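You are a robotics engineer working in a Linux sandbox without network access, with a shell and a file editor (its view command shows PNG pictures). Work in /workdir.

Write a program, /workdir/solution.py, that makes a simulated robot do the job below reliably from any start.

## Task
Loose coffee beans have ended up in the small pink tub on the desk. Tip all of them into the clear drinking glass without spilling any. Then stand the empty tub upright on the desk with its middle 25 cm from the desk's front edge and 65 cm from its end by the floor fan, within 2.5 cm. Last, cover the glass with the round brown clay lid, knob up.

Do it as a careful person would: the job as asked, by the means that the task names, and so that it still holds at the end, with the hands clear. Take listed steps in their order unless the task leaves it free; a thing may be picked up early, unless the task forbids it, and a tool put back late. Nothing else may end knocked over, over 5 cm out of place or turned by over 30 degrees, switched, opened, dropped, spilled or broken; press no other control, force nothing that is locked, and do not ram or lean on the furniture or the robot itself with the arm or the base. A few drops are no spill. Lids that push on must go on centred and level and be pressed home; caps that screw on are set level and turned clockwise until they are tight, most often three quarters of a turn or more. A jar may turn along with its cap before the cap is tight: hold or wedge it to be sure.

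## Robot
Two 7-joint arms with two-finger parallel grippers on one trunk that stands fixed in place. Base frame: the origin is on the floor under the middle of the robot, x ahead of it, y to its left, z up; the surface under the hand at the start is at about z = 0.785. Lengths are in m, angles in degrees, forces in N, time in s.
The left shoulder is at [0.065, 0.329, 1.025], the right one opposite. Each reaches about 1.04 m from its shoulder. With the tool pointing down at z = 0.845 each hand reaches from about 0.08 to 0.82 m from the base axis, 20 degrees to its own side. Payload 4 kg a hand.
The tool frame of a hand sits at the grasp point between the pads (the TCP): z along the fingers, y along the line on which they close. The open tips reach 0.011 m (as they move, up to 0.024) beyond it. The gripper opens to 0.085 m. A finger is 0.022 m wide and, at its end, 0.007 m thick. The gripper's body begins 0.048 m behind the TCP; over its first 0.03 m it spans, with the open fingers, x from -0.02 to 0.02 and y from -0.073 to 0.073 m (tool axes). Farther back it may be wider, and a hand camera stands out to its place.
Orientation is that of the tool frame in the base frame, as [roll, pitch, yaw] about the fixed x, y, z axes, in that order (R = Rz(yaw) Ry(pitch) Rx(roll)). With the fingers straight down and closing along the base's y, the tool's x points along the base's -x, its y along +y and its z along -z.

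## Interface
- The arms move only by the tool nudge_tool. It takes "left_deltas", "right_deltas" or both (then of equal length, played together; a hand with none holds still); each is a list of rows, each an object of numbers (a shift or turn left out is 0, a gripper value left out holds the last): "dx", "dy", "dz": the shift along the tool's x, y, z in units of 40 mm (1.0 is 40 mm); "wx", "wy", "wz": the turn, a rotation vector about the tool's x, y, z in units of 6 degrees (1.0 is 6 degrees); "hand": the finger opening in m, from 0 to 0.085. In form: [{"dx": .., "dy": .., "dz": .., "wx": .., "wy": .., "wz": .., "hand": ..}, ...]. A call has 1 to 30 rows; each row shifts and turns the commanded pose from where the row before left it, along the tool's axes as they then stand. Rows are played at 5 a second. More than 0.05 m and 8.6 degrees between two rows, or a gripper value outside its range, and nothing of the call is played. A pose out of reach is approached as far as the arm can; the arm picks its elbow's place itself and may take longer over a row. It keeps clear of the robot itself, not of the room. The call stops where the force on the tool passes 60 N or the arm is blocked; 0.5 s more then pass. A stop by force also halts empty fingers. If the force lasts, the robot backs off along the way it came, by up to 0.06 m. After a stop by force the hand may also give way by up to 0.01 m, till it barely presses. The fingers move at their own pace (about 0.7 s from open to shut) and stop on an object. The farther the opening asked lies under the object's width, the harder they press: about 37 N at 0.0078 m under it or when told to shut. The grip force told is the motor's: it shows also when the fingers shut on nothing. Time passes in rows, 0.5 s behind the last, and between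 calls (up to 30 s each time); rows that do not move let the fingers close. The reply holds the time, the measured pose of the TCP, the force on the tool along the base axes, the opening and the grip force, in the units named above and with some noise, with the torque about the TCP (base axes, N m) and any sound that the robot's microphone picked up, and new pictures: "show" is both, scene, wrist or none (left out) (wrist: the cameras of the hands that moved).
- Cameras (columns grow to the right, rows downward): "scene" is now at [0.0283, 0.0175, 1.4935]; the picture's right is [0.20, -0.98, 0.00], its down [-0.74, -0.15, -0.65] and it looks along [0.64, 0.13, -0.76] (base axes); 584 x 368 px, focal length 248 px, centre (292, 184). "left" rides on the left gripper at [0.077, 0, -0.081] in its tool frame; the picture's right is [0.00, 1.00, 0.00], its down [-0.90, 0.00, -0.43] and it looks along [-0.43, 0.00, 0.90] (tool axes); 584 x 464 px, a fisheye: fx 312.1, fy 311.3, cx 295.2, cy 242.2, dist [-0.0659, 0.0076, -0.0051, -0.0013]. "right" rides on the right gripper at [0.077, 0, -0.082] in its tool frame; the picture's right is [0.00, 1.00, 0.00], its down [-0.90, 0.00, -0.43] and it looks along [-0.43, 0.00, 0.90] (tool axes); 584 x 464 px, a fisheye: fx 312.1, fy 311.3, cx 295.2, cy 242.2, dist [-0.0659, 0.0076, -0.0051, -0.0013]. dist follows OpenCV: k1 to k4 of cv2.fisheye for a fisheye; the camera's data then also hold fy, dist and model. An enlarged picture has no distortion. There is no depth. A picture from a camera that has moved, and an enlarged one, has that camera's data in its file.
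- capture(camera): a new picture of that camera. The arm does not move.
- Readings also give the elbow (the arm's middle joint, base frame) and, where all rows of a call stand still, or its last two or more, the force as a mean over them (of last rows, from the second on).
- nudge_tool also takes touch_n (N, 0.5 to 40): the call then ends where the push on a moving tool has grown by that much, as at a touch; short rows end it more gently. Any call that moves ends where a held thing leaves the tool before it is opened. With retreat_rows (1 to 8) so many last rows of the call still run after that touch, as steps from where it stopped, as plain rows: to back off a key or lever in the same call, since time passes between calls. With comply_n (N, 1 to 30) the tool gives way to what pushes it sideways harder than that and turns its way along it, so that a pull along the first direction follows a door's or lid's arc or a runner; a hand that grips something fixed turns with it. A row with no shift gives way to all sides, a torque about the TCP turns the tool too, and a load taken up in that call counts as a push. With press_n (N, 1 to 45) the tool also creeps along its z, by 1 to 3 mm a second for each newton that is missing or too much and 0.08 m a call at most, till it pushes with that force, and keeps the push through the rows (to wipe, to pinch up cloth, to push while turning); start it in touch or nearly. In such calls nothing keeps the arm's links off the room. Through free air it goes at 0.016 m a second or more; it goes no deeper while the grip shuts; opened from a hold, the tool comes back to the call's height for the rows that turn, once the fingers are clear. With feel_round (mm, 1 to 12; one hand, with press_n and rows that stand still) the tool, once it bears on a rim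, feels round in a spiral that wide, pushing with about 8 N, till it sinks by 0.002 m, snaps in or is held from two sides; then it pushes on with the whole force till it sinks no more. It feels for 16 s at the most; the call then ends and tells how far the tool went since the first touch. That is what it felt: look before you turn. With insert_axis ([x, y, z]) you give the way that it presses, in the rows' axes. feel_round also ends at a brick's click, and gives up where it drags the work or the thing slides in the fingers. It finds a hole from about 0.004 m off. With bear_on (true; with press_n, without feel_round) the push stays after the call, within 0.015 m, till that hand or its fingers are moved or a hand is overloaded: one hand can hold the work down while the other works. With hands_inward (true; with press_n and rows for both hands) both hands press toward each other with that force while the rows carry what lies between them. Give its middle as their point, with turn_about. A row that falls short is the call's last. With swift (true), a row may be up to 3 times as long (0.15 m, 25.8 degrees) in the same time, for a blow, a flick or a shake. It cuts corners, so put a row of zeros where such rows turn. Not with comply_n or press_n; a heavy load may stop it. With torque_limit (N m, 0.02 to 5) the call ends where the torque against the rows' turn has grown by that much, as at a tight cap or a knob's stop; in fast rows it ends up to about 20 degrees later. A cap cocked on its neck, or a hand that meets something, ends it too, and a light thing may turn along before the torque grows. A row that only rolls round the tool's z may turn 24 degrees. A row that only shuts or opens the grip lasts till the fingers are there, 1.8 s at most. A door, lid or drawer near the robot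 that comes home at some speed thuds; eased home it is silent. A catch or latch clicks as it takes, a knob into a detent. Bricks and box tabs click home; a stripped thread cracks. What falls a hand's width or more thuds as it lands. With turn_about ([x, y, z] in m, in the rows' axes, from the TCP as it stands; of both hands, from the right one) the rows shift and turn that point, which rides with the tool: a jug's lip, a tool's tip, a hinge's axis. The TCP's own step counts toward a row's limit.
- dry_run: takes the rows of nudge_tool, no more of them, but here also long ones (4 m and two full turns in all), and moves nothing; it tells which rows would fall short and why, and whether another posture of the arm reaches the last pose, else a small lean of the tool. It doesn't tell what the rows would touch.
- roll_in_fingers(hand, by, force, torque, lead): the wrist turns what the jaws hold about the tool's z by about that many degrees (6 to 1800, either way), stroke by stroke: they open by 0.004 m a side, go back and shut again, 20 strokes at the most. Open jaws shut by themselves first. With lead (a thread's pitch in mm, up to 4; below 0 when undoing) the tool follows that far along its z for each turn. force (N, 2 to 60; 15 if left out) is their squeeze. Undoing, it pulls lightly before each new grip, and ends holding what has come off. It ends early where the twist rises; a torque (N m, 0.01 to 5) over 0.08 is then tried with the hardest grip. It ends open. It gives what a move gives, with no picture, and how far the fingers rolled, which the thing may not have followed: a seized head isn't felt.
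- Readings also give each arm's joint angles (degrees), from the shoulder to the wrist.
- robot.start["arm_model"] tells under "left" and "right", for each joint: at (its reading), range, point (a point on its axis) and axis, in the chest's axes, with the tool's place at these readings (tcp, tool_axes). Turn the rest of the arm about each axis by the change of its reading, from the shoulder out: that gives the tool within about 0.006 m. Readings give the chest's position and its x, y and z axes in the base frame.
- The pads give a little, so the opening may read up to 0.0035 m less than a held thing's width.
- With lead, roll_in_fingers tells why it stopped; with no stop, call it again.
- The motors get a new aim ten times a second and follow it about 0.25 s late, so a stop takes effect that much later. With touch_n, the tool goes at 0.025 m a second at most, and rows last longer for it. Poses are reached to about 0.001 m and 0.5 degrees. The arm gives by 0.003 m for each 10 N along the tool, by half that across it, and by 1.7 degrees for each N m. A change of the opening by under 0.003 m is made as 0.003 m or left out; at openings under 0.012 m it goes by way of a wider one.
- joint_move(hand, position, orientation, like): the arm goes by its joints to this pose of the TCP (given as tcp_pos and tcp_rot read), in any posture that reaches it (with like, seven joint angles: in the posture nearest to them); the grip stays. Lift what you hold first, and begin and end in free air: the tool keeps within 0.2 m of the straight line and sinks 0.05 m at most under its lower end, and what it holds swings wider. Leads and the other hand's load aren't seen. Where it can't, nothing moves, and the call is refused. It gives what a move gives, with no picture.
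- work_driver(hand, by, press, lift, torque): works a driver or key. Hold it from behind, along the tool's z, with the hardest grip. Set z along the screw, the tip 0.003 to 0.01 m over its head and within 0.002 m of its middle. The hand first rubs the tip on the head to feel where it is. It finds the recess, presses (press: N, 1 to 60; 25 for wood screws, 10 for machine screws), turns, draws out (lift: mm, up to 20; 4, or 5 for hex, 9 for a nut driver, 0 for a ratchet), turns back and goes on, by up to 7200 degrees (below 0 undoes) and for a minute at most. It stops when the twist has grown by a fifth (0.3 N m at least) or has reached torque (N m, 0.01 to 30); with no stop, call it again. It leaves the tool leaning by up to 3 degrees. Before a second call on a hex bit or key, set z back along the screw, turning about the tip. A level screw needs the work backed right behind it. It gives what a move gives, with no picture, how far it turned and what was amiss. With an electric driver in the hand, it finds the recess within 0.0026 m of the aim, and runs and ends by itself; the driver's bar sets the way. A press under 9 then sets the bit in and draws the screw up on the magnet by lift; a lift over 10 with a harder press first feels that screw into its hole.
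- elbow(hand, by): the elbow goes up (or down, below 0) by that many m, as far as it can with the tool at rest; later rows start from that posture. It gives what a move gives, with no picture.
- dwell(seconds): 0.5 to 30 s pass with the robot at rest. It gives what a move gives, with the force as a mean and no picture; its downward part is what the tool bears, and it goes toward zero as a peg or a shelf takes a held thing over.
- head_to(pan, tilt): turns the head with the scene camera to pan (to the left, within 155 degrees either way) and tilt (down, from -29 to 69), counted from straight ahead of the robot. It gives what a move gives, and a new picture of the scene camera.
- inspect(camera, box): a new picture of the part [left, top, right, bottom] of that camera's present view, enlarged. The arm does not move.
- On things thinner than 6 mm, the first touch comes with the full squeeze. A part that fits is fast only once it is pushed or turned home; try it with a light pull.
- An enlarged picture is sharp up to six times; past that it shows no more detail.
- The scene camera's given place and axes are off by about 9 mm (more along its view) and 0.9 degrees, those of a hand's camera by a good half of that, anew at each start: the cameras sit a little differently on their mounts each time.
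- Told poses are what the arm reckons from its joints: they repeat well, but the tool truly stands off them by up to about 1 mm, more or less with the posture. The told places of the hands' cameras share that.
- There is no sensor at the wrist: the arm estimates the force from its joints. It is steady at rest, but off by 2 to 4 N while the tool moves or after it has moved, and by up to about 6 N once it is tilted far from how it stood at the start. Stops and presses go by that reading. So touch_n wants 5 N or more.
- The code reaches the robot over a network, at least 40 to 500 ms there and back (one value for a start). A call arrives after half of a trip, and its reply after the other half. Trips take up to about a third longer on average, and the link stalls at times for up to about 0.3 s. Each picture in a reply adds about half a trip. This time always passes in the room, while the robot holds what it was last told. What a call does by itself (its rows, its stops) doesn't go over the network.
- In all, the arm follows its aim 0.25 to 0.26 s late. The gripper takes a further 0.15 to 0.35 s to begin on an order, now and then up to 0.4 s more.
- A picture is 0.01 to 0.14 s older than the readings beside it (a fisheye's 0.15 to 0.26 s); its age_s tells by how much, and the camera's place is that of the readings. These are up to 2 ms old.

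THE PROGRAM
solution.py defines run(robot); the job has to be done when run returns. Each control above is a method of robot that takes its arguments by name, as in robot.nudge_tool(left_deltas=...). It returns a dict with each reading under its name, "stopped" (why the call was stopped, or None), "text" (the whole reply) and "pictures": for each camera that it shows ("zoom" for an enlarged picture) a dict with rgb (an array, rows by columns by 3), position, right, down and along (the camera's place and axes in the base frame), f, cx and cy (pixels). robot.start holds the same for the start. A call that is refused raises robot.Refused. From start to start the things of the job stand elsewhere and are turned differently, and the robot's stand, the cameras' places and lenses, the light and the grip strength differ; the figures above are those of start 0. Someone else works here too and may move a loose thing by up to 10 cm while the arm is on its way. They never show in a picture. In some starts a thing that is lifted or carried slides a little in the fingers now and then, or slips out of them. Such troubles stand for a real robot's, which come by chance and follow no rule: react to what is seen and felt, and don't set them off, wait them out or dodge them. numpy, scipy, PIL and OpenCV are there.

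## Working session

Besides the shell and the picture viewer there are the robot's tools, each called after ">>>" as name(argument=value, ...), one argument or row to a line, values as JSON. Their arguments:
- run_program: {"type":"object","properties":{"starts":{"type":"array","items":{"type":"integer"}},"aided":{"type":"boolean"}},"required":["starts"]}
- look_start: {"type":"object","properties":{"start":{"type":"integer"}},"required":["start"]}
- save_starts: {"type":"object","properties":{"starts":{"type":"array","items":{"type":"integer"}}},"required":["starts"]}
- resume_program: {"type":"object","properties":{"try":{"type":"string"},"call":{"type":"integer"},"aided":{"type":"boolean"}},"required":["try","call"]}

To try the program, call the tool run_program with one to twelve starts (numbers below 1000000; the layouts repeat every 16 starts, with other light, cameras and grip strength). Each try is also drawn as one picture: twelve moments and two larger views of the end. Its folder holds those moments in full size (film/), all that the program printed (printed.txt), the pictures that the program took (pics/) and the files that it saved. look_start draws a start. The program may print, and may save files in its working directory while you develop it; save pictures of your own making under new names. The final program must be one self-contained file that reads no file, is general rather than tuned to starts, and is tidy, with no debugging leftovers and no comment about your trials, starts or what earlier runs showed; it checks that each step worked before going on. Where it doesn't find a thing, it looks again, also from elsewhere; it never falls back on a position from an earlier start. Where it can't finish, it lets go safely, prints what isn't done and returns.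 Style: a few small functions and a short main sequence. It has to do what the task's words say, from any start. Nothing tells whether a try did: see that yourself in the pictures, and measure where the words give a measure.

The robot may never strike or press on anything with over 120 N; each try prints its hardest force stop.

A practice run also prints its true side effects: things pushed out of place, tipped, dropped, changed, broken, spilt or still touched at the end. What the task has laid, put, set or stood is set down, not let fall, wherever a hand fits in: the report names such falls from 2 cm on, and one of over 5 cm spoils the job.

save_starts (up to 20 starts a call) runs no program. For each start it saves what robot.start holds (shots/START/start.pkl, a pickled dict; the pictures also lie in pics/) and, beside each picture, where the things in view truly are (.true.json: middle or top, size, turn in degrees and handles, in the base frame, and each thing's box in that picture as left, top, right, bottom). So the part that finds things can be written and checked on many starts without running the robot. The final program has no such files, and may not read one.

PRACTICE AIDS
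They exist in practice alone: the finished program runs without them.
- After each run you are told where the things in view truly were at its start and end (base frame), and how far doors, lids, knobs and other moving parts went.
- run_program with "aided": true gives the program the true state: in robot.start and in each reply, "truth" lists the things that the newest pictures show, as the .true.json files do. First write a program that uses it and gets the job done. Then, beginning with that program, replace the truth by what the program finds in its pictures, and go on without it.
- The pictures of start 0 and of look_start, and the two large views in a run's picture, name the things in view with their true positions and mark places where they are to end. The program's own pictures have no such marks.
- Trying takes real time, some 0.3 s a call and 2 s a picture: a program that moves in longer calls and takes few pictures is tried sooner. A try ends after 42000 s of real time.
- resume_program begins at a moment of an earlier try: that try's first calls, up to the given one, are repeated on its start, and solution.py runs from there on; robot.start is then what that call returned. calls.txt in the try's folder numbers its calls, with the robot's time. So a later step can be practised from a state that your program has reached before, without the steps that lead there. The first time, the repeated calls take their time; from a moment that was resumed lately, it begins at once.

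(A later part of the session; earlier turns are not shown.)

```bash
cd /workdir; ls -la . src dev runs | head -120; wc -l src/*.py dev/*.py
```

```text
.:
total 56
drwxr-xr-x  8 agent agent  4096 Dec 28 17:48 .
drwxr-xr-x 22 root  root   4096 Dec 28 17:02 ..
drwxr-xr-x  2 agent agent  4096 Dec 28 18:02 dev
drwxr-xr-x  2 agent agent  4096 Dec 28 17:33 pics
drwxr-xr-x 24 agent agent  4096 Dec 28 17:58 runs
drwxr-xr-x 18 agent agent  4096 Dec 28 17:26 shots
-rw-r--r--  1 agent agent 16795 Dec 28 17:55 solution.py
drwxr-xr-x  2 agent agent  4096 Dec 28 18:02 src
drwxr-xr-x  3 agent agent  4096 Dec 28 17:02 start0
-rw-r--r--  1 agent agent  1168 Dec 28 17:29 tab.py

dev:
total 40
drwxr-xr-x 2 agent agent 4096 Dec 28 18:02 .
drwxr-xr-x 8 agent agent 4096 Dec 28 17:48 ..
-rw-r--r-- 1 agent agent 1532 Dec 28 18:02 findtest.py
-rw-r--r-- 1 agent agent 1701 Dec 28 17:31 kin.py
-rw-r--r-- 1 agent agent  299 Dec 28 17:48 layouts.py
-rw-r--r-- 1 agent agent 2181 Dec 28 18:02 lib.py
-rw-r--r-- 1 agent agent  354 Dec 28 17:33 mont.py
-rw-r--r-- 1 agent agent 3538 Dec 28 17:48 plantest.py
-rw-r--r-- 1 agent agent  720 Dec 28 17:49 spy.py
-rw-r--r-- 1 agent agent  688 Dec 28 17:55 survey.py

runs:
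total 96
drwxr-xr-x 24 agent agent 4096 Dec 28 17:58 .
drwxr-xr-x  8 agent agent 4096 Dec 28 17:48 ..
drwxr-xr-x  4 agent agent 4096 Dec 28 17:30 002_start0
drwxr-xr-x  4 agent agent 4096 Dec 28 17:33 003_start0
drwxr-xr-x  4 agent agent 4096 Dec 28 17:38 004_start0
drwxr-xr-x  4 agent agent 4096 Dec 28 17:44 005_start0
drwxr-xr-x  4 agent agent 4096 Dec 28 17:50 006_start0
drwxr-xr-x  4 agent agent 4096 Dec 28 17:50 006_start1
drwxr-xr-x  4 agent agent 4096 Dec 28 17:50 006_start5
drwxr-xr-x  4 agent agent 4096 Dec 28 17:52 007_start0
drwxr-xr-x  4 agent agent 4096 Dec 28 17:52 007_start1
drwxr-xr-x  4 agent agent 4096 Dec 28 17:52 007_start5
drwxr-xr-x  4 agent agent 4096 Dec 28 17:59 008_start16
drwxr-xr-x  4 agent agent 4096 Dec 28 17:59 008_start17
drwxr-xr-x  4 agent agent 4096 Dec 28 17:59 008_start18
drwxr-xr-x  4 agent agent 4096 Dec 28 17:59 008_start19
drwxr-xr-x  4 agent agent 4096 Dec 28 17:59 008_start20
drwxr-xr-x  4 agent agent 4096 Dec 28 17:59 008_start21
drwxr-xr-x  4 agent agent 4096 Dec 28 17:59 008_start22
drwxr-xr-x  4 agent agent 4096 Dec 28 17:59 008_start23
drwxr-xr-x  4 agent agent 4096 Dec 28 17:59 008_start24
drwxr-xr-x  4 agent agent 4096 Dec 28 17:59 008_start25
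drwxr-xr-x  4 agent agent 4096 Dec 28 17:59 008_start26
drwxr-xr-x  4 agent agent 4096 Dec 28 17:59 008_start27

src:
total 52
drwxr-xr-x 2 agent agent 4096 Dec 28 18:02 .
drwxr-xr-x 8 agent agent 4096 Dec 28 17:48 ..
-rw-r--r-- 1 agent agent 4466 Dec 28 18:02 a_head.py
-rw-r--r-- 1 agent agent 7678 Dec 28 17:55 b_arm.py
-rw-r--r-- 1 agent agent 3177 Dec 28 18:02 c_view.py
-rw-r--r-- 1 agent agent 2572 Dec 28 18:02 c_view2_cal.py
-rw-r--r-- 1 agent agent 8239 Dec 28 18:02 c_view3_find.py
-rw-r--r-- 1 agent agent 1829 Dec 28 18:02 d_geom.py
-rw-r--r-- 1 agent agent 2243 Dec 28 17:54 e_hand.py
  113 src/a_head.py
  144 src/b_arm.py
   62 src/c_view.py
   50 src/c_view2_cal.py
  181 src/c_view3_find.py
   41 src/d_geom.py
   50 src/e_hand.py
   24 dev/findtest.py
   32 dev/kin.py
    7 dev/layouts.py
   34 dev/lib.py
    7 dev/mont.py
   48 dev/plantest.py
   23 dev/spy.py
   12 dev/survey.py
  828 total
```

```bash
cd /workdir; cat src/a_head.py src/b_arm.py
```

```text
"""Tip the beans from the pink tub into the glass, stand the tub on its spot, cover the glass.

One hand does the whole job. It calibrates its camera on the desk, finds the things by fitting
their shapes to its pictures, and plans every move with a model of the arm.
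Poses are 4 x 4 matrices in the base frame; lengths are in m, angles in degrees.
"""
from collections import namedtuple

import cv2
import numpy as np
from scipy.ndimage import gaussian_filter1d
from scipy.optimize import least_squares
from scipy.spatial.transform import Rotation

DESK_Z = 0.785
SPOT = (0.25, 0.65)                    # the tub's spot: from the front edge, from the fan's end

TUB_HALF = np.array([0.06, 0.0425])    # a tub's pose is the middle of its rim, x along its length
TUB_HEIGHT, TUB_CORNER, TUB_TAPER, TUB_WALL = 0.055, 0.009, 0.004, 0.002
GLASS_HEIGHT, GLASS_RIM, GLASS_FOOT = 0.12, 0.0322, 0.027
LID_RADIUS, LID_EDGE, LID_HEIGHT = 0.041, 0.003, 0.03
KNOB_RADIUS, KNOB_Z = 0.0097, 0.026    # the knob at its widest

FINGER_TIP, FINGER_HALF = 0.024, 0.011
FINGER_BALLS = np.array([[0, 0, 0.005, 0.024], [0, 0, -0.025, 0.032]])    # x, y, z, radius
HAND_BALLS = np.array([
    [0, 0.04, -0.06, 0.028], [0, -0.04, -0.06, 0.028], [0, 0, -0.09, 0.045], [0, 0, -0.135, 0.045],
    [-0.04, 0, -0.11, 0.026], [0.085, 0, -0.107, 0.024], [0.06, 0.028, -0.163, 0.027],
    [0.06, -0.028, -0.163, 0.027], [0, 0, -0.19, 0.045], [0, 0, -0.25, 0.045], [0, 0, -0.31, 0.06]])
ARM_RADIUS = 0.06
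SHADE_BALLS = np.array([               # the lamp about its shade's middle, in the desk's axes
    [-0.04, 0, -0.005, 0.065], [0.04, 0, 0.03, 0.065], [0.055, 0, -0.06, 0.042],
    [0.13, -0.02, 0, 0.035], [0.19, -0.02, -0.04, 0.035], [0.24, -0.02, -0.1, 0.035]])
SHADE_HEIGHT = 0.35
CELL = 0.0015                          # the grain of the maps of the desk


class GiveUp(Exception):
    """The job can't be carried on."""


# ---------------------------------------------------------------- poses

def shift(x=0.0, y=0.0, z=0.0):
    pose = np.eye(4)
    pose[:3, 3] = x, y, z
    return pose


def turn(x=0.0, y=0.0, z=0.0):
    """The pose that turns by the rotation vector (x, y, z)."""
    pose = np.eye(4)
    pose[:3, :3] = Rotation.from_rotvec([x, y, z], degrees=True).as_matrix()
    return pose


def aim(heading, tilt):
    """The tool tilted from straight down toward a heading, with its camera on the upper side."""
    return turn(z=heading) @ turn(y=-tilt) @ turn(x=180)


def place(pose, points):
    return np.asarray(points) @ pose[:3, :3].T + pose[:3, 3]


def yaw_of(pose):
    return np.degrees(np.arctan2(pose[1, 0], pose[0, 0]))


def apart(a, b):
    """Distance and angle between two poses."""
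    angle = Rotation.from_matrix(a[:3, :3].T @ b[:3, :3]).magnitude()
    return np.linalg.norm(a[:3, 3] - b[:3, 3]), np.degrees(angle)


def blend(a, b, shares):
    """The poses at these shares of the straight way from a to b."""
    shares = np.asarray(shares, float)[:, None]
    spin = Rotation.from_matrix(a[:3, :3].T @ b[:3, :3]).as_rotvec()
    poses = np.tile(np.eye(4), (len(shares), 1, 1))
    poses[:, :3, :3] = a[:3, :3] @ Rotation.from_rotvec(shares * spin).as_matrix()
    poses[:, :3, 3] = a[:3, 3] + shares * (b[:3, 3] - a[:3, 3])
    return poses


def steps(keys, length, angle):
    """Poses along the keys, after the first, that lie at most length and angle apart."""
    legs = []
    for a, b in zip(keys, keys[1:]):
        far, turned = apart(a, b)
        count = int(max(far / length, turned / angle)) + 1
        legs.append(blend(a, b, np.arange(1, count + 1) / count))
    return np.concatenate(legs)


def circle(radius, z, count=48):
    angles = np.linspace(0, 2 * np.pi, count, endpoint=False)
    return np.c_[radius * np.cos(angles), radius * np.sin(angles), np.full(count, z)]


def tub_ring(z, inset, spacing):
    """Points round the tub's wall at a height, in its own frame, and the way out at each."""
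    half = TUB_HALF - TUB_CORNER
    centres, outward = [], []
    for quarter in range(4):
        a, b = half if quarter % 2 == 0 else half[::-1]
        ys = np.linspace(-b, b, int(2 * b / spacing) + 2)
        centres.append(place(turn(z=90 * quarter), [(a, y, z) for y in (*ys, b)]))
        outward.append(place(turn(z=90 * quarter), [(1, 0, 0)] * len(ys) + [(0.5 ** 0.5, 0.5 ** 0.5, 0)]))
    centres, outward = np.concatenate(centres), np.concatenate(outward)
    return centres + (TUB_CORNER - inset) * outward, outward


# ---------------------------------------------------------------- the arm's model and the planner

class Arm:
    """Kinematics of one arm, for many postures (rows of joint angles) at once."""

    def __init__(self, start, name):
        model = start["arm_model"][name]
        chest = shift(*start["chest position"])
        chest[:3, :3] = np.transpose(start["chest axes"])
        self.zero, self.limits = np.array(model["at"]), np.array(model["range"])
        self.points = place(chest, model["point"])
        self.axes = np.array(model["axis"]) @ chest[:3, :3].T
        self.axes /= np.linalg.norm(self.axes, axis=1, keepdims=True)
        self.tool = chest @ shift(*model["tcp"])
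        self.tool[:3, :3] = chest[:3, :3] @ np.transpose(model["tool_axes"])
        self.shoulder = self.points[1]

    def forward(self, joints):
        """The tool's pose, and a point and the axis of each joint."""
        link = np.tile(np.eye(4), (len(joints), 1, 1))
        points, axes = [], []
        for point, axis, angle in zip(self.points, self.axes, (joints - self.zero).T):
            points.append(link[:, :3, :3] @ point + link[:, :3, 3])
            axes.append(link[:, :3, :3] @ axis)
            move = np.tile(np.eye(4), (len(joints), 1, 1))
            move[:, :3, :3] = Rotation.from_rotvec(angle[:, None] * axis, degrees=True).as_matrix()
            move[:, :3, 3] = point - move[:, :3, :3] @ point
            link = link @ move
        return link @ self.tool, np.stack(points, 1), np.stack(axes, 1)

    def reach(self, joints, goals, rounds=3):
        """Least joint motion toward the goals: the postures, what they miss by, the joints' points."""
        for _ in range(rounds):
            tool, points, axes = self.forward(joints)
            spin = Rotation.from_matrix(goals[:, :3, :3] @ tool[:, :3, :3].swapaxes(1, 2)).as_rotvec()
            miss = np.c_[goals[:, :3, 3] - tool[:, :3, 3], 0.3 * spin]
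            effect = np.concatenate([np.cross(axes, tool[:, None, :3, 3] - points), 0.3 * axes], 2)
            damped = effect.swapaxes(1, 2) @ effect + 3e-4 * np.eye(6)
            change = np.degrees(effect @ np.linalg.solve(damped, miss[..., None]))[..., 0]
            change /= np.maximum(1, np.abs(change).max(1, keepdims=True) / 20)
            joints = np.clip(joints + change, self.limits[:, 0] + 3, self.limits[:, 1] - 3)
        return joints, np.linalg.norm(miss, axis=1), points

    def posture(self, pose):
        """Joint angles for a pose, with the elbow up and the wrist unwound."""
        x, y, _ = place(pose, HAND_BALLS[-1, :3]) - self.shoulder
        joints = np.array([[np.degrees(np.arctan2(y, x)) * self.axes[0, 2], 10, 0, 90, 0, 50, 0]])
        for _ in range(30):
            joints[:, 2] *= 0.5
            joints = self.reach(joints, pose[None])[0]
        return joints[0]


def post(pose, radius, height):
    """An upright cylinder as an obstacle: x, y, bottom, top, radius, rounding."""
    return [pose[0, 3], pose[1, 3], DESK_Z, DESK_Z + height, radius, 0.0]


def gap(centres, radii, obstacles):
    """For each set of balls, the least distance to the obstacles."""
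    least = np.full(len(centres), np.inf)
    for x, y, bottom, top, radius, rounding in obstacles:
        side = np.hypot(centres[..., 0] - x, centres[..., 1] - y) - radius
        end = np.maximum(bottom - centres[..., 2], centres[..., 2] - top)
        far = np.hypot(np.maximum(side, 0), np.maximum(end, 0)) + np.minimum(np.maximum(side, end), 0)
        least = np.minimum(least, (far - rounding - radii).min(1))
    return least


def clearance(tools, points, obstacles, load):
    """How far hand and arm stay from the obstacles and the desk's flat things, and how far the load."""
    def carried(balls):
        return balls[:, :3] @ tools[:, :3, :3].swapaxes(1, 2) + tools[:, None, :3, 3]

    shares = np.array([0, 0.25, 0.5, 0.75])[:, None]
    limbs = [points[:, [3]] + shares * (points[:, [end]] - points[:, [3]]) for end in (1, 5)]
    centres = np.concatenate([carried(HAND_BALLS)] + limbs, 1)
    radii = np.r_[HAND_BALLS[:, 3], np.full(2 * len(shares), ARM_RADIUS)]
    over_desk = (centres[..., 2] - radii).min(1) - DESK_Z - 0.005
    arm = np.minimum(gap(centres, radii, obstacles), gap(carried(FINGER_BALLS), FINGER_BALLS[:, 3], obstacles))
    held = gap(carried(load), 0.0, obstacles) if load is not None else np.ones(len(tools))
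    return np.minimum(arm, over_desk), held


def rate(arm, joints, routes, obstacles, load, blind_lead=False):
    """The cost of each route of key poses: inf where the arm can't follow it or would touch.

    With blind_lead, what the first leg would touch is left out.
    """
    leads = [steps(route[:2], 0.03, 8) for route in routes]
    paths = [np.concatenate([lead, steps(route[1:], 0.03, 8)]) if len(route) > 2 else lead
             for lead, route in zip(leads, routes)]
    lengths = np.array([len(path) for path in paths])
    watch_from = np.array([len(lead) - 1 if blind_lead else 0 for lead in leads])
    joints = np.tile(np.array(joints, float), (len(routes), 1))
    at_first = clearance(routes[0][0][None], arm.forward(joints[:1])[1], obstacles, load)
    need_arm, need_load = min(0.012, at_first[0][0] - 0.001), min(0.003, at_first[1][0] - 0.001)
    costs = np.zeros(len(routes))
    for step in range(lengths.max()):
        live = np.flatnonzero((step < lengths) & np.isfinite(costs))
        if not len(live):
            break
        tools = np.array([paths[i][step] for i in live])
        after, miss, points = arm.reach(joints[live], tools)
        free_arm, free_load = clearance(tools, points, obstacles, load)
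        watched = step >= watch_from[live]
        spare = np.minimum(after - arm.limits[:, 0], arm.limits[:, 1] - after).min(1)
        cost = (np.linalg.norm(after - joints[live], axis=1) / 60
                + np.maximum(0, 1 - spare / 25) ** 2
                + np.maximum(0, 1 - (points[:, 3, 2] - arm.shoulder[2]) / 0.15) ** 2
                + watched * 4 * np.maximum(0, 1 - free_arm / 0.05) ** 2
                + watched * 4 * np.maximum(0, 1 - free_load / 0.03) ** 2)
        fails = (miss > 0.003) | (spare < 4) | watched & ((free_arm < need_arm) | (free_load < need_load))
        costs[live] += np.where(fails, np.inf, cost)
        joints[live] = after
    return costs


def detour(start, end, spread, random):
    """Two random key poses between start and end, none of them lower than both."""
    keys = blend(start, end, np.sort(random.uniform(0, 1, 2)))
    keys[:, :3, 3] += random.normal(0, spread, (2, 3))
    keys[:, 2, 3] = np.maximum(keys[:, 2, 3], min(start[2, 3], end[2, 3]))
    return list(keys)


def plan(arm, joints, start, tasks, obstacles, load=None, prices=0.0):
    """The cheapest task (a list of key poses): its number and the keys that lead to its first pose."""
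    prices = prices + np.zeros(len(tasks))
    costs = prices + rate(arm, joints, [[start] + task for task in tasks], obstacles, load, blind_lead=True)
    ranked = [i for i in np.argsort(costs) if np.isfinite(costs[i])]
    random = np.random.default_rng(0)
    for best, tries in ((4, 30), (12, 80)):
        ways = [(i, detour(start, tasks[i][0], random.uniform(0.02, 0.15), random) if k else [])
                for i in ranked[:best] for k in range(tries)]
        if ways:
            costs = rate(arm, joints, [[start] + way + tasks[i] for i, way in ways], obstacles, load)
            costs += prices[[i for i, _ in ways]]
            if np.isfinite(costs.min()):
                number, way = ways[np.argmin(costs)]
                return number, way + [tasks[number][0]]
    raise GiveUp("there is no free way for the arm")
```

```bash
cd /workdir; cat src/c_view.py src/c_view2_cal.py src/c_view3_find.py
```

```text
# ---------------------------------------------------------------- pictures

def blur(image, sigma):
    """A Gaussian blur that passes over nan and keeps it."""
    known = np.isfinite(image)
    total = cv2.GaussianBlur(np.where(known, image, 0).astype(np.float32), (0, 0), sigma)
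    weight = cv2.GaussianBlur(known.astype(np.float32), (0, 0), sigma)
    return np.where(known, total / np.maximum(weight, 1e-3), np.nan)


class View:
    """A picture as logarithms of redness, blueness and light (nan where hidden), with its camera."""

    def __init__(self, picture):
        self.told = shift(*picture["position"])
        axes = np.c_[picture["right"], picture["down"], picture["along"]]
        self.told[:3, :3] = Rotation.from_matrix(axes).as_matrix()
        self.pose = self.told
        self.focal = np.array([picture["f"], picture.get("fy", picture["f"])])
        self.centre = np.array([picture["cx"], picture["cy"]]) - 0.5
        self.dist = picture.get("dist")
        red, green, blue = np.log(cv2.GaussianBlur(picture["rgb"].astype(np.float32), (0, 0), 0.7) + 3).transpose(2, 0, 1)
        self.colour = np.dstack([red - green, blue - green, green])
        if self.dist is not None:
            rows, columns = np.indices(red.shape)
            self.colour[np.hypot(columns - self.centre[0], rows - self.centre[1]) > 0.93 * self.focal[0]] = np.nan

    def project(self, points):
        """Pixel coordinates of points."""
        local = (points - self.pose[:3, 3]) @ self.pose[:3, :3]
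        off = np.maximum(np.hypot(local[..., 0], local[..., 1]), 1e-9)
        angle = np.minimum(np.arctan2(off, local[..., 2]), 1.3)
        radius = np.tan(angle) if self.dist is None else angle * np.polyval([*self.dist[::-1], 1], angle ** 2)
        return local[..., :2] * (radius / off)[..., None] * self.focal + self.centre

    def at(self, grid):
        """Redness, blueness and light at a two-dimensional array of points."""
        pixels = self.project(grid).astype(np.float32)
        return cv2.remap(self.colour, pixels, None, cv2.INTER_LINEAR, borderValue=(np.nan,) * 4).transpose(2, 0, 1)

    def cover(self, points):
        """The pixels inside the outline round these points."""
        mask = np.zeros(self.colour.shape[:2], np.uint8)
        return cv2.fillConvexPoly(mask, cv2.convexHull(self.project(points).round().astype(np.int32)), 1) > 0

    def hide_fingers(self, tool, opening, slack):
        inner = opening / 2
        sections = [(0.012, inner - 0.001, inner + 0.009, FINGER_TIP + 0.001),
                    (0.016, inner - 0.001, inner + 0.027, -0.024),
                    (0.02, 0, 0.066, -0.062)]
        for side in (1, -1):
            rings = [[(x * (half + slack), side * y, z + slack) for x in (1, -1) for y in (near - slack, far + slack)]
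                     for half, near, far, z in sections]
            for a, b in zip(rings, rings[1:]):
                self.colour[self.cover(place(tool, a + b))] = np.nan


def ground(frame, xs, ys, z=0.0):
    """A grid of points at height z in a frame, for a map from straight above."""
    return place(frame, np.stack(np.broadcast_arrays(xs[:, None], ys[None, :], z), -1))


def matched_rays(views, desk):
    """Marks on the desk that two views share: the views' numbers and both rays in camera axes."""
    grid = ground(desk, np.arange(0, 0.7, 0.0015), np.arange(0, 1.5, 0.0015), 0.008)
    flats, masks = [], []
    for view in views:
        grey = view.at(grid)[2]
        flats.append(np.nan_to_num(128 + 150 * (grey - blur(grey, 10)), nan=128).clip(0, 255).astype(np.uint8))
        masks.append(cv2.erode(np.isfinite(grey).astype(np.uint8), np.ones((15, 15), np.uint8)))
    numbers, rays = [], []
    for i in range(len(views)):
        for j in range(i):
            here = cv2.goodFeaturesToTrack(flats[i], 150, 0.03, 8, mask=masks[i] & masks[j], blockSize=7)
            if here is None:
                continue
            there = cv2.calcOpticalFlowPyrLK(flats[i], flats[j], here, None, winSize=(17, 17), maxLevel=3)[0]
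            back = cv2.calcOpticalFlowPyrLK(flats[j], flats[i], there, None, winSize=(17, 17), maxLevel=3)[0]
            for a, b, c in zip(here[:, 0], there[:, 0], back[:, 0]):
                patches = [cv2.getRectSubPix(flats[k], (17, 17), tuple(p.tolist())) for k, p in ((i, a), (j, b))]
                if np.linalg.norm(a - c) < 0.5 and cv2.matchTemplate(*patches, cv2.TM_CCOEFF_NORMED)[0, 0] > 0.8:
                    spots = place(desk, [[*(0.0015 * p[::-1]), 0.008] for p in (a, b)])
                    numbers.append((i, j))
                    rays.append([place(np.linalg.inv(views[k].pose), s) for k, s in zip((i, j), spots)])
    return np.array(numbers), np.array(rays)


def calibrate(views, desk):
    """The correction to a hand camera's told place with which the rays to shared marks meet."""
    numbers, rays = matched_rays(views, desk)
    if len(numbers) < 30:
        return None
    told = np.array([view.told for view in views])[numbers]

    def mount(x):
        return shift(*(0.004 * x[:3])) @ turn(*(0.5 * x[3:]))

    def misses(x):
        cameras = told @ mount(x)
        ways = (cameras[..., :3, :3] @ rays[..., None])[..., 0]
        base = cameras[:, 1, :3, 3] - cameras[:, 0, :3, 3]
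        normal = np.cross(base, ways[:, 0] + ways[:, 1])
        normal /= np.linalg.norm(normal, axis=1, keepdims=True)
        return np.r_[((ways[:, 0] - ways[:, 1]) * normal).sum(1) / 0.0005, 0.5 * x]

    x = np.zeros(6)
    for scale in (8, 3, 1):
        x = least_squares(misses, x, loss="cauchy", f_scale=scale).x
    calibrate.info = x, misses(x)[:-6], numbers, least_squares(misses, x, loss="cauchy").jac
    return mount(x) if np.sum(np.abs(misses(x)) < 2) > 30 else None


# ---------------------------------------------------------------- finding things

def pink(red, blue, light):
    return np.clip(blue + np.minimum(red + 0.03, 0), 0, 0.16)


def slope(values):
    """The fall of each row's values, per pixel."""
    return -np.gradient(gaussian_filter1d(values, 1.5, mode="nearest"), 0.5, axis=-1)


def desk_edge(red, blue, light):
    return slope(np.clip(red - np.nanmedian(red[:, :4]), -0.2, 0.03)) / 0.02


def tub_edge(*colour):
    return slope(pink(*colour)) / 0.012


def lid_edge(red, blue, light):
    return np.sqrt(slope(red - blue) ** 2 + (0.4 * slope(light)) ** 2) / 0.012


def glass_edge(red, blue, light):
    pale = light - 2 * red
    narrow, left, right = (np.roll(gaussian_filter1d(pale, 1.5, mode="nearest"), by, 1) for by in (0, 7, -7))
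    return (narrow - np.maximum(left, right)) / 0.04


def desk_shape(eye):
    front, end = np.arange(0.02, 1.0, 0.015), np.arange(0.02, 0.5, 0.008)
    points = [(0, y, 0) for y in front] + [(x, 0, 0) for x in end]
    return np.array(points), np.array([(-1, 0, 0)] * len(front) + [(0, -1, 0)] * len(end))


def tub_shape(eye):
    """The tub's outline as seen from eye: its rim, or its bottom where the wall faces the eye."""
    rim, outward = tub_ring(0.0, 0.0, 0.004)
    bottom = rim - TUB_TAPER * outward - [0, 0, TUB_HEIGHT]
    facing = ((eye - rim) * (outward - [0, 0, TUB_TAPER / TUB_HEIGHT])).sum(1) > 0
    return np.where(facing[:, None], bottom, rim), outward


def glass_shape(eye):
    return circle(GLASS_RIM, GLASS_HEIGHT), circle(1, 0)


def lid_shape(eye):
    return circle(LID_RADIUS, LID_EDGE / 2 - KNOB_Z), circle(1, 0)


def edge_planes(view, pose, shape, edge, reach):
    """Seek an edge across each point of the outline.

    Gives the points that have one, the planes through it and the camera, and how many points are in sight.
    """
    eye = view.pose[:3, 3]
    points, outward = shape(place(np.linalg.inv(pose), eye))
    spots, outward = place(pose, points), outward @ pose[:3, :3].T
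    half_pixel = 0.5 * np.median(np.linalg.norm(spots - eye, axis=1)) / view.focal[0]
    count = int(reach / half_pixel) + 9
    offsets = np.arange(-count, count + 1) * half_pixel
    strength = edge(*view.at(spots[:, None] + offsets[:, None] * outward[:, None]))[:, 7:-7]
    in_sight = np.isfinite(strength[:, count - 7])
    strength = np.nan_to_num(strength)
    found = in_sight & (strength.max(1) > 1)
    spots += offsets[7 + strength.argmax(1), None] * outward
    normals = np.cross(spots - eye, np.cross(pose[:3, 2], outward))
    normals /= np.linalg.norm(normals, axis=1, keepdims=True)
    return points[found], normals[found], normals[found] @ eye, in_sight.sum(), len(points)


def fit(views, guess, shape, edge, spread, reach):
    """Fit a shape's outline to the views; spread is the doubt in its three shifts and three turns.

    Gives the pose, the share of the outline in sight that fits, and the share that is in sight.
    """
    def moved(x):
        return guess @ shift(*(x * spread)[:3]) @ turn(*(x * spread)[3:])

    def misses(x):
        return (place(moved(x), points) * normals).sum(1) - levels

    x = np.zeros(6)
    for width in (reach, reach / 2, 0.003):
        *found, in_sight, total = zip(*[edge_planes(view, moved(x), shape, edge, width) for view in views])
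        points, normals, levels = map(np.concatenate, found)
        scale = width / 4
        x = least_squares(lambda x: np.r_[misses(x) / scale, 0.5 * x], x, loss="soft_l1" if width == reach else "cauchy").x
    fit.info = misses(x), points
    return moved(x), np.sum(np.abs(misses(x)) < 0.0013) / max(sum(in_sight), 1), sum(in_sight) / sum(total)


def strongest_line(spots, slopes, angles):
    """The straight line with the greatest rise across it: its normal's angle and its distance."""
    lines = []
    for angle in angles:
        normal = turn(z=angle)[:2, 0]
        across = slopes @ normal
        votes = np.tanh(across / 0.02) * (np.abs(across) > 0.9 * np.linalg.norm(slopes, axis=1))
        tally = np.bincount(((spots @ normal + 3) / 0.005).astype(int), votes)
        tally = gaussian_filter1d(tally, 2)
        lines.append((tally.max(), angle, (tally.argmax() + 0.5) * 0.005 - 3))
    return max(lines)[1:]


def rough_desk(views):
    """The desk's frame from its red wood: the origin at the front corner by the fan, x inward, y along."""
    grid = ground(shift(z=DESK_Z), np.arange(-0.3, 1.2, 0.004), np.arange(-1.1, 1.1, 0.004))
    slopes = np.concatenate([np.dstack(np.gradient(blur(view.at(grid)[0], 1.2))) for view in views])
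    steep = np.nan_to_num(np.linalg.norm(slopes, axis=2)) > 0.012
    spots, slopes = np.concatenate([grid[..., :2]] * len(views))[steep], slopes[steep]
    yaw, front = strongest_line(spots, slopes, range(-80, 81))
    depth = spots @ turn(z=yaw)[:2, 0] - front
    near = (depth > 0) & (depth < 0.4)
    _, end = strongest_line(spots[near], slopes[near], [yaw + 90])
    return turn(z=yaw) @ shift(front, end, DESK_Z)


def find_lamp(view, desk):
    """Balls round the blue lamp that hangs over the desk, as obstacles."""
    grid = ground(desk, np.arange(0.1, 0.8, 0.003), np.arange(0, 1.3, 0.003), SHADE_HEIGHT)
    red, blue, _ = np.nan_to_num(view.colour).transpose(2, 0, 1)
    _, _, stats, middles = cv2.connectedComponentsWithStats(((blue > 0.22) & (red < -0.35)).astype(np.uint8))
    if len(stats) < 2 or stats[1:, cv2.CC_STAT_AREA].max() < 1000:
        return []
    off = np.linalg.norm(view.project(grid) - middles[1 + stats[1:, cv2.CC_STAT_AREA].argmax()], axis=2)
    shade = shift(*grid.reshape(-1, 3)[off.argmin()]) @ turn(z=yaw_of(desk))
    find_lamp.info = shade, stats[1:, cv2.CC_STAT_AREA].max()
    return [[x, y, z, z, 0, radius] for (x, y, z), radius in zip(place(shade, SHADE_BALLS[:, :3]), SHADE_BALLS[:, 3])]


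def ring_mean(image, inner, outer):
    """For each cell of a map, the mean over the ring round it."""
    cells = np.arange(-40, 41) * CELL
    radius = np.hypot(cells[:, None], cells[None, :])
    ring = ((radius >= inner) & (radius < outer)).astype(np.float32)
    return cv2.filter2D(np.nan_to_num(image).astype(np.float32), -1, ring / ring.sum(), borderType=cv2.BORDER_CONSTANT)


def tub_signs(*colour):
    return ring_mean(pink(*colour) / 0.16, 0, 0.06)


def glass_signs(red, blue, light):
    pale = light - 2 * red
    ridges = np.tanh((blur(pale, 0.7) - blur(pale, 2.5)) / 0.05)
    rings = [ring_mean(ridges, GLASS_RIM + off - 0.001, GLASS_RIM + off + 0.001) for off in (0, -0.004, 0.004)]
    return (rings[0] - np.maximum(rings[1], rings[2])) / 1.3


def lid_signs(red, blue, light):
    red, blue = blur(red, 1.5), blur(blue, 1.5)
    brown = np.clip((red - blue) / 0.12, 0, 1) * (red > 0) * (red < 0.3) * (blue < -0.02) * (blue > -0.3)
    return ring_mean(brown, 0, LID_RADIUS) - ring_mean(brown, LID_RADIUS + 0.002, LID_RADIUS + 0.015)


Thing = namedtuple("Thing", "name signs map_z pose_z shape edge yaws")
TUB = Thing("tub", tub_signs, 0.04, TUB_HEIGHT, tub_shape, tub_edge, (0, 45, 90, 135))
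GLASS = Thing("glass", glass_signs, GLASS_HEIGHT, 0.0, glass_shape, glass_edge, (0,))
LID = Thing("lid", lid_signs, 0.006, KNOB_Z, lid_shape, lid_edge, (0,))


def find(thing, view, desk):
    """The pose of a thing that stands on the desk, and how well it was seen; None if it isn't seen."""
    xs, ys = np.arange(-0.05, 0.7, CELL), np.arange(-0.05, 1.3, CELL)
    signs = thing.signs(*view.at(ground(desk, xs, ys, thing.map_z)))
    peaks = np.argwhere((signs == cv2.dilate(signs, np.ones((41, 41), np.uint8))) & (signs > 0.15))
    best, score = None, 0.0
    find.info = []
    for row, column in sorted(peaks.tolist(), key=lambda peak: -signs[tuple(peak)])[:2]:
        for yaw in thing.yaws:
            guess = desk @ shift(xs[row], ys[column], thing.pose_z) @ turn(z=yaw)
            spread = np.array([0.02, 0.02, 0, 0, 0, 20 * (thing is TUB)])
            pose, fits, in_sight = fit([view], guess, thing.shape, thing.edge, spread, 0.02 if thing is TUB else 0.008)
            find.info.append((pose, signs[row, column], fits, in_sight))
            if fits > 0.55 and in_sight > 0.45 and fits * in_sight > score:
                best, score = pose, fits * in_sight
    return best, score
```

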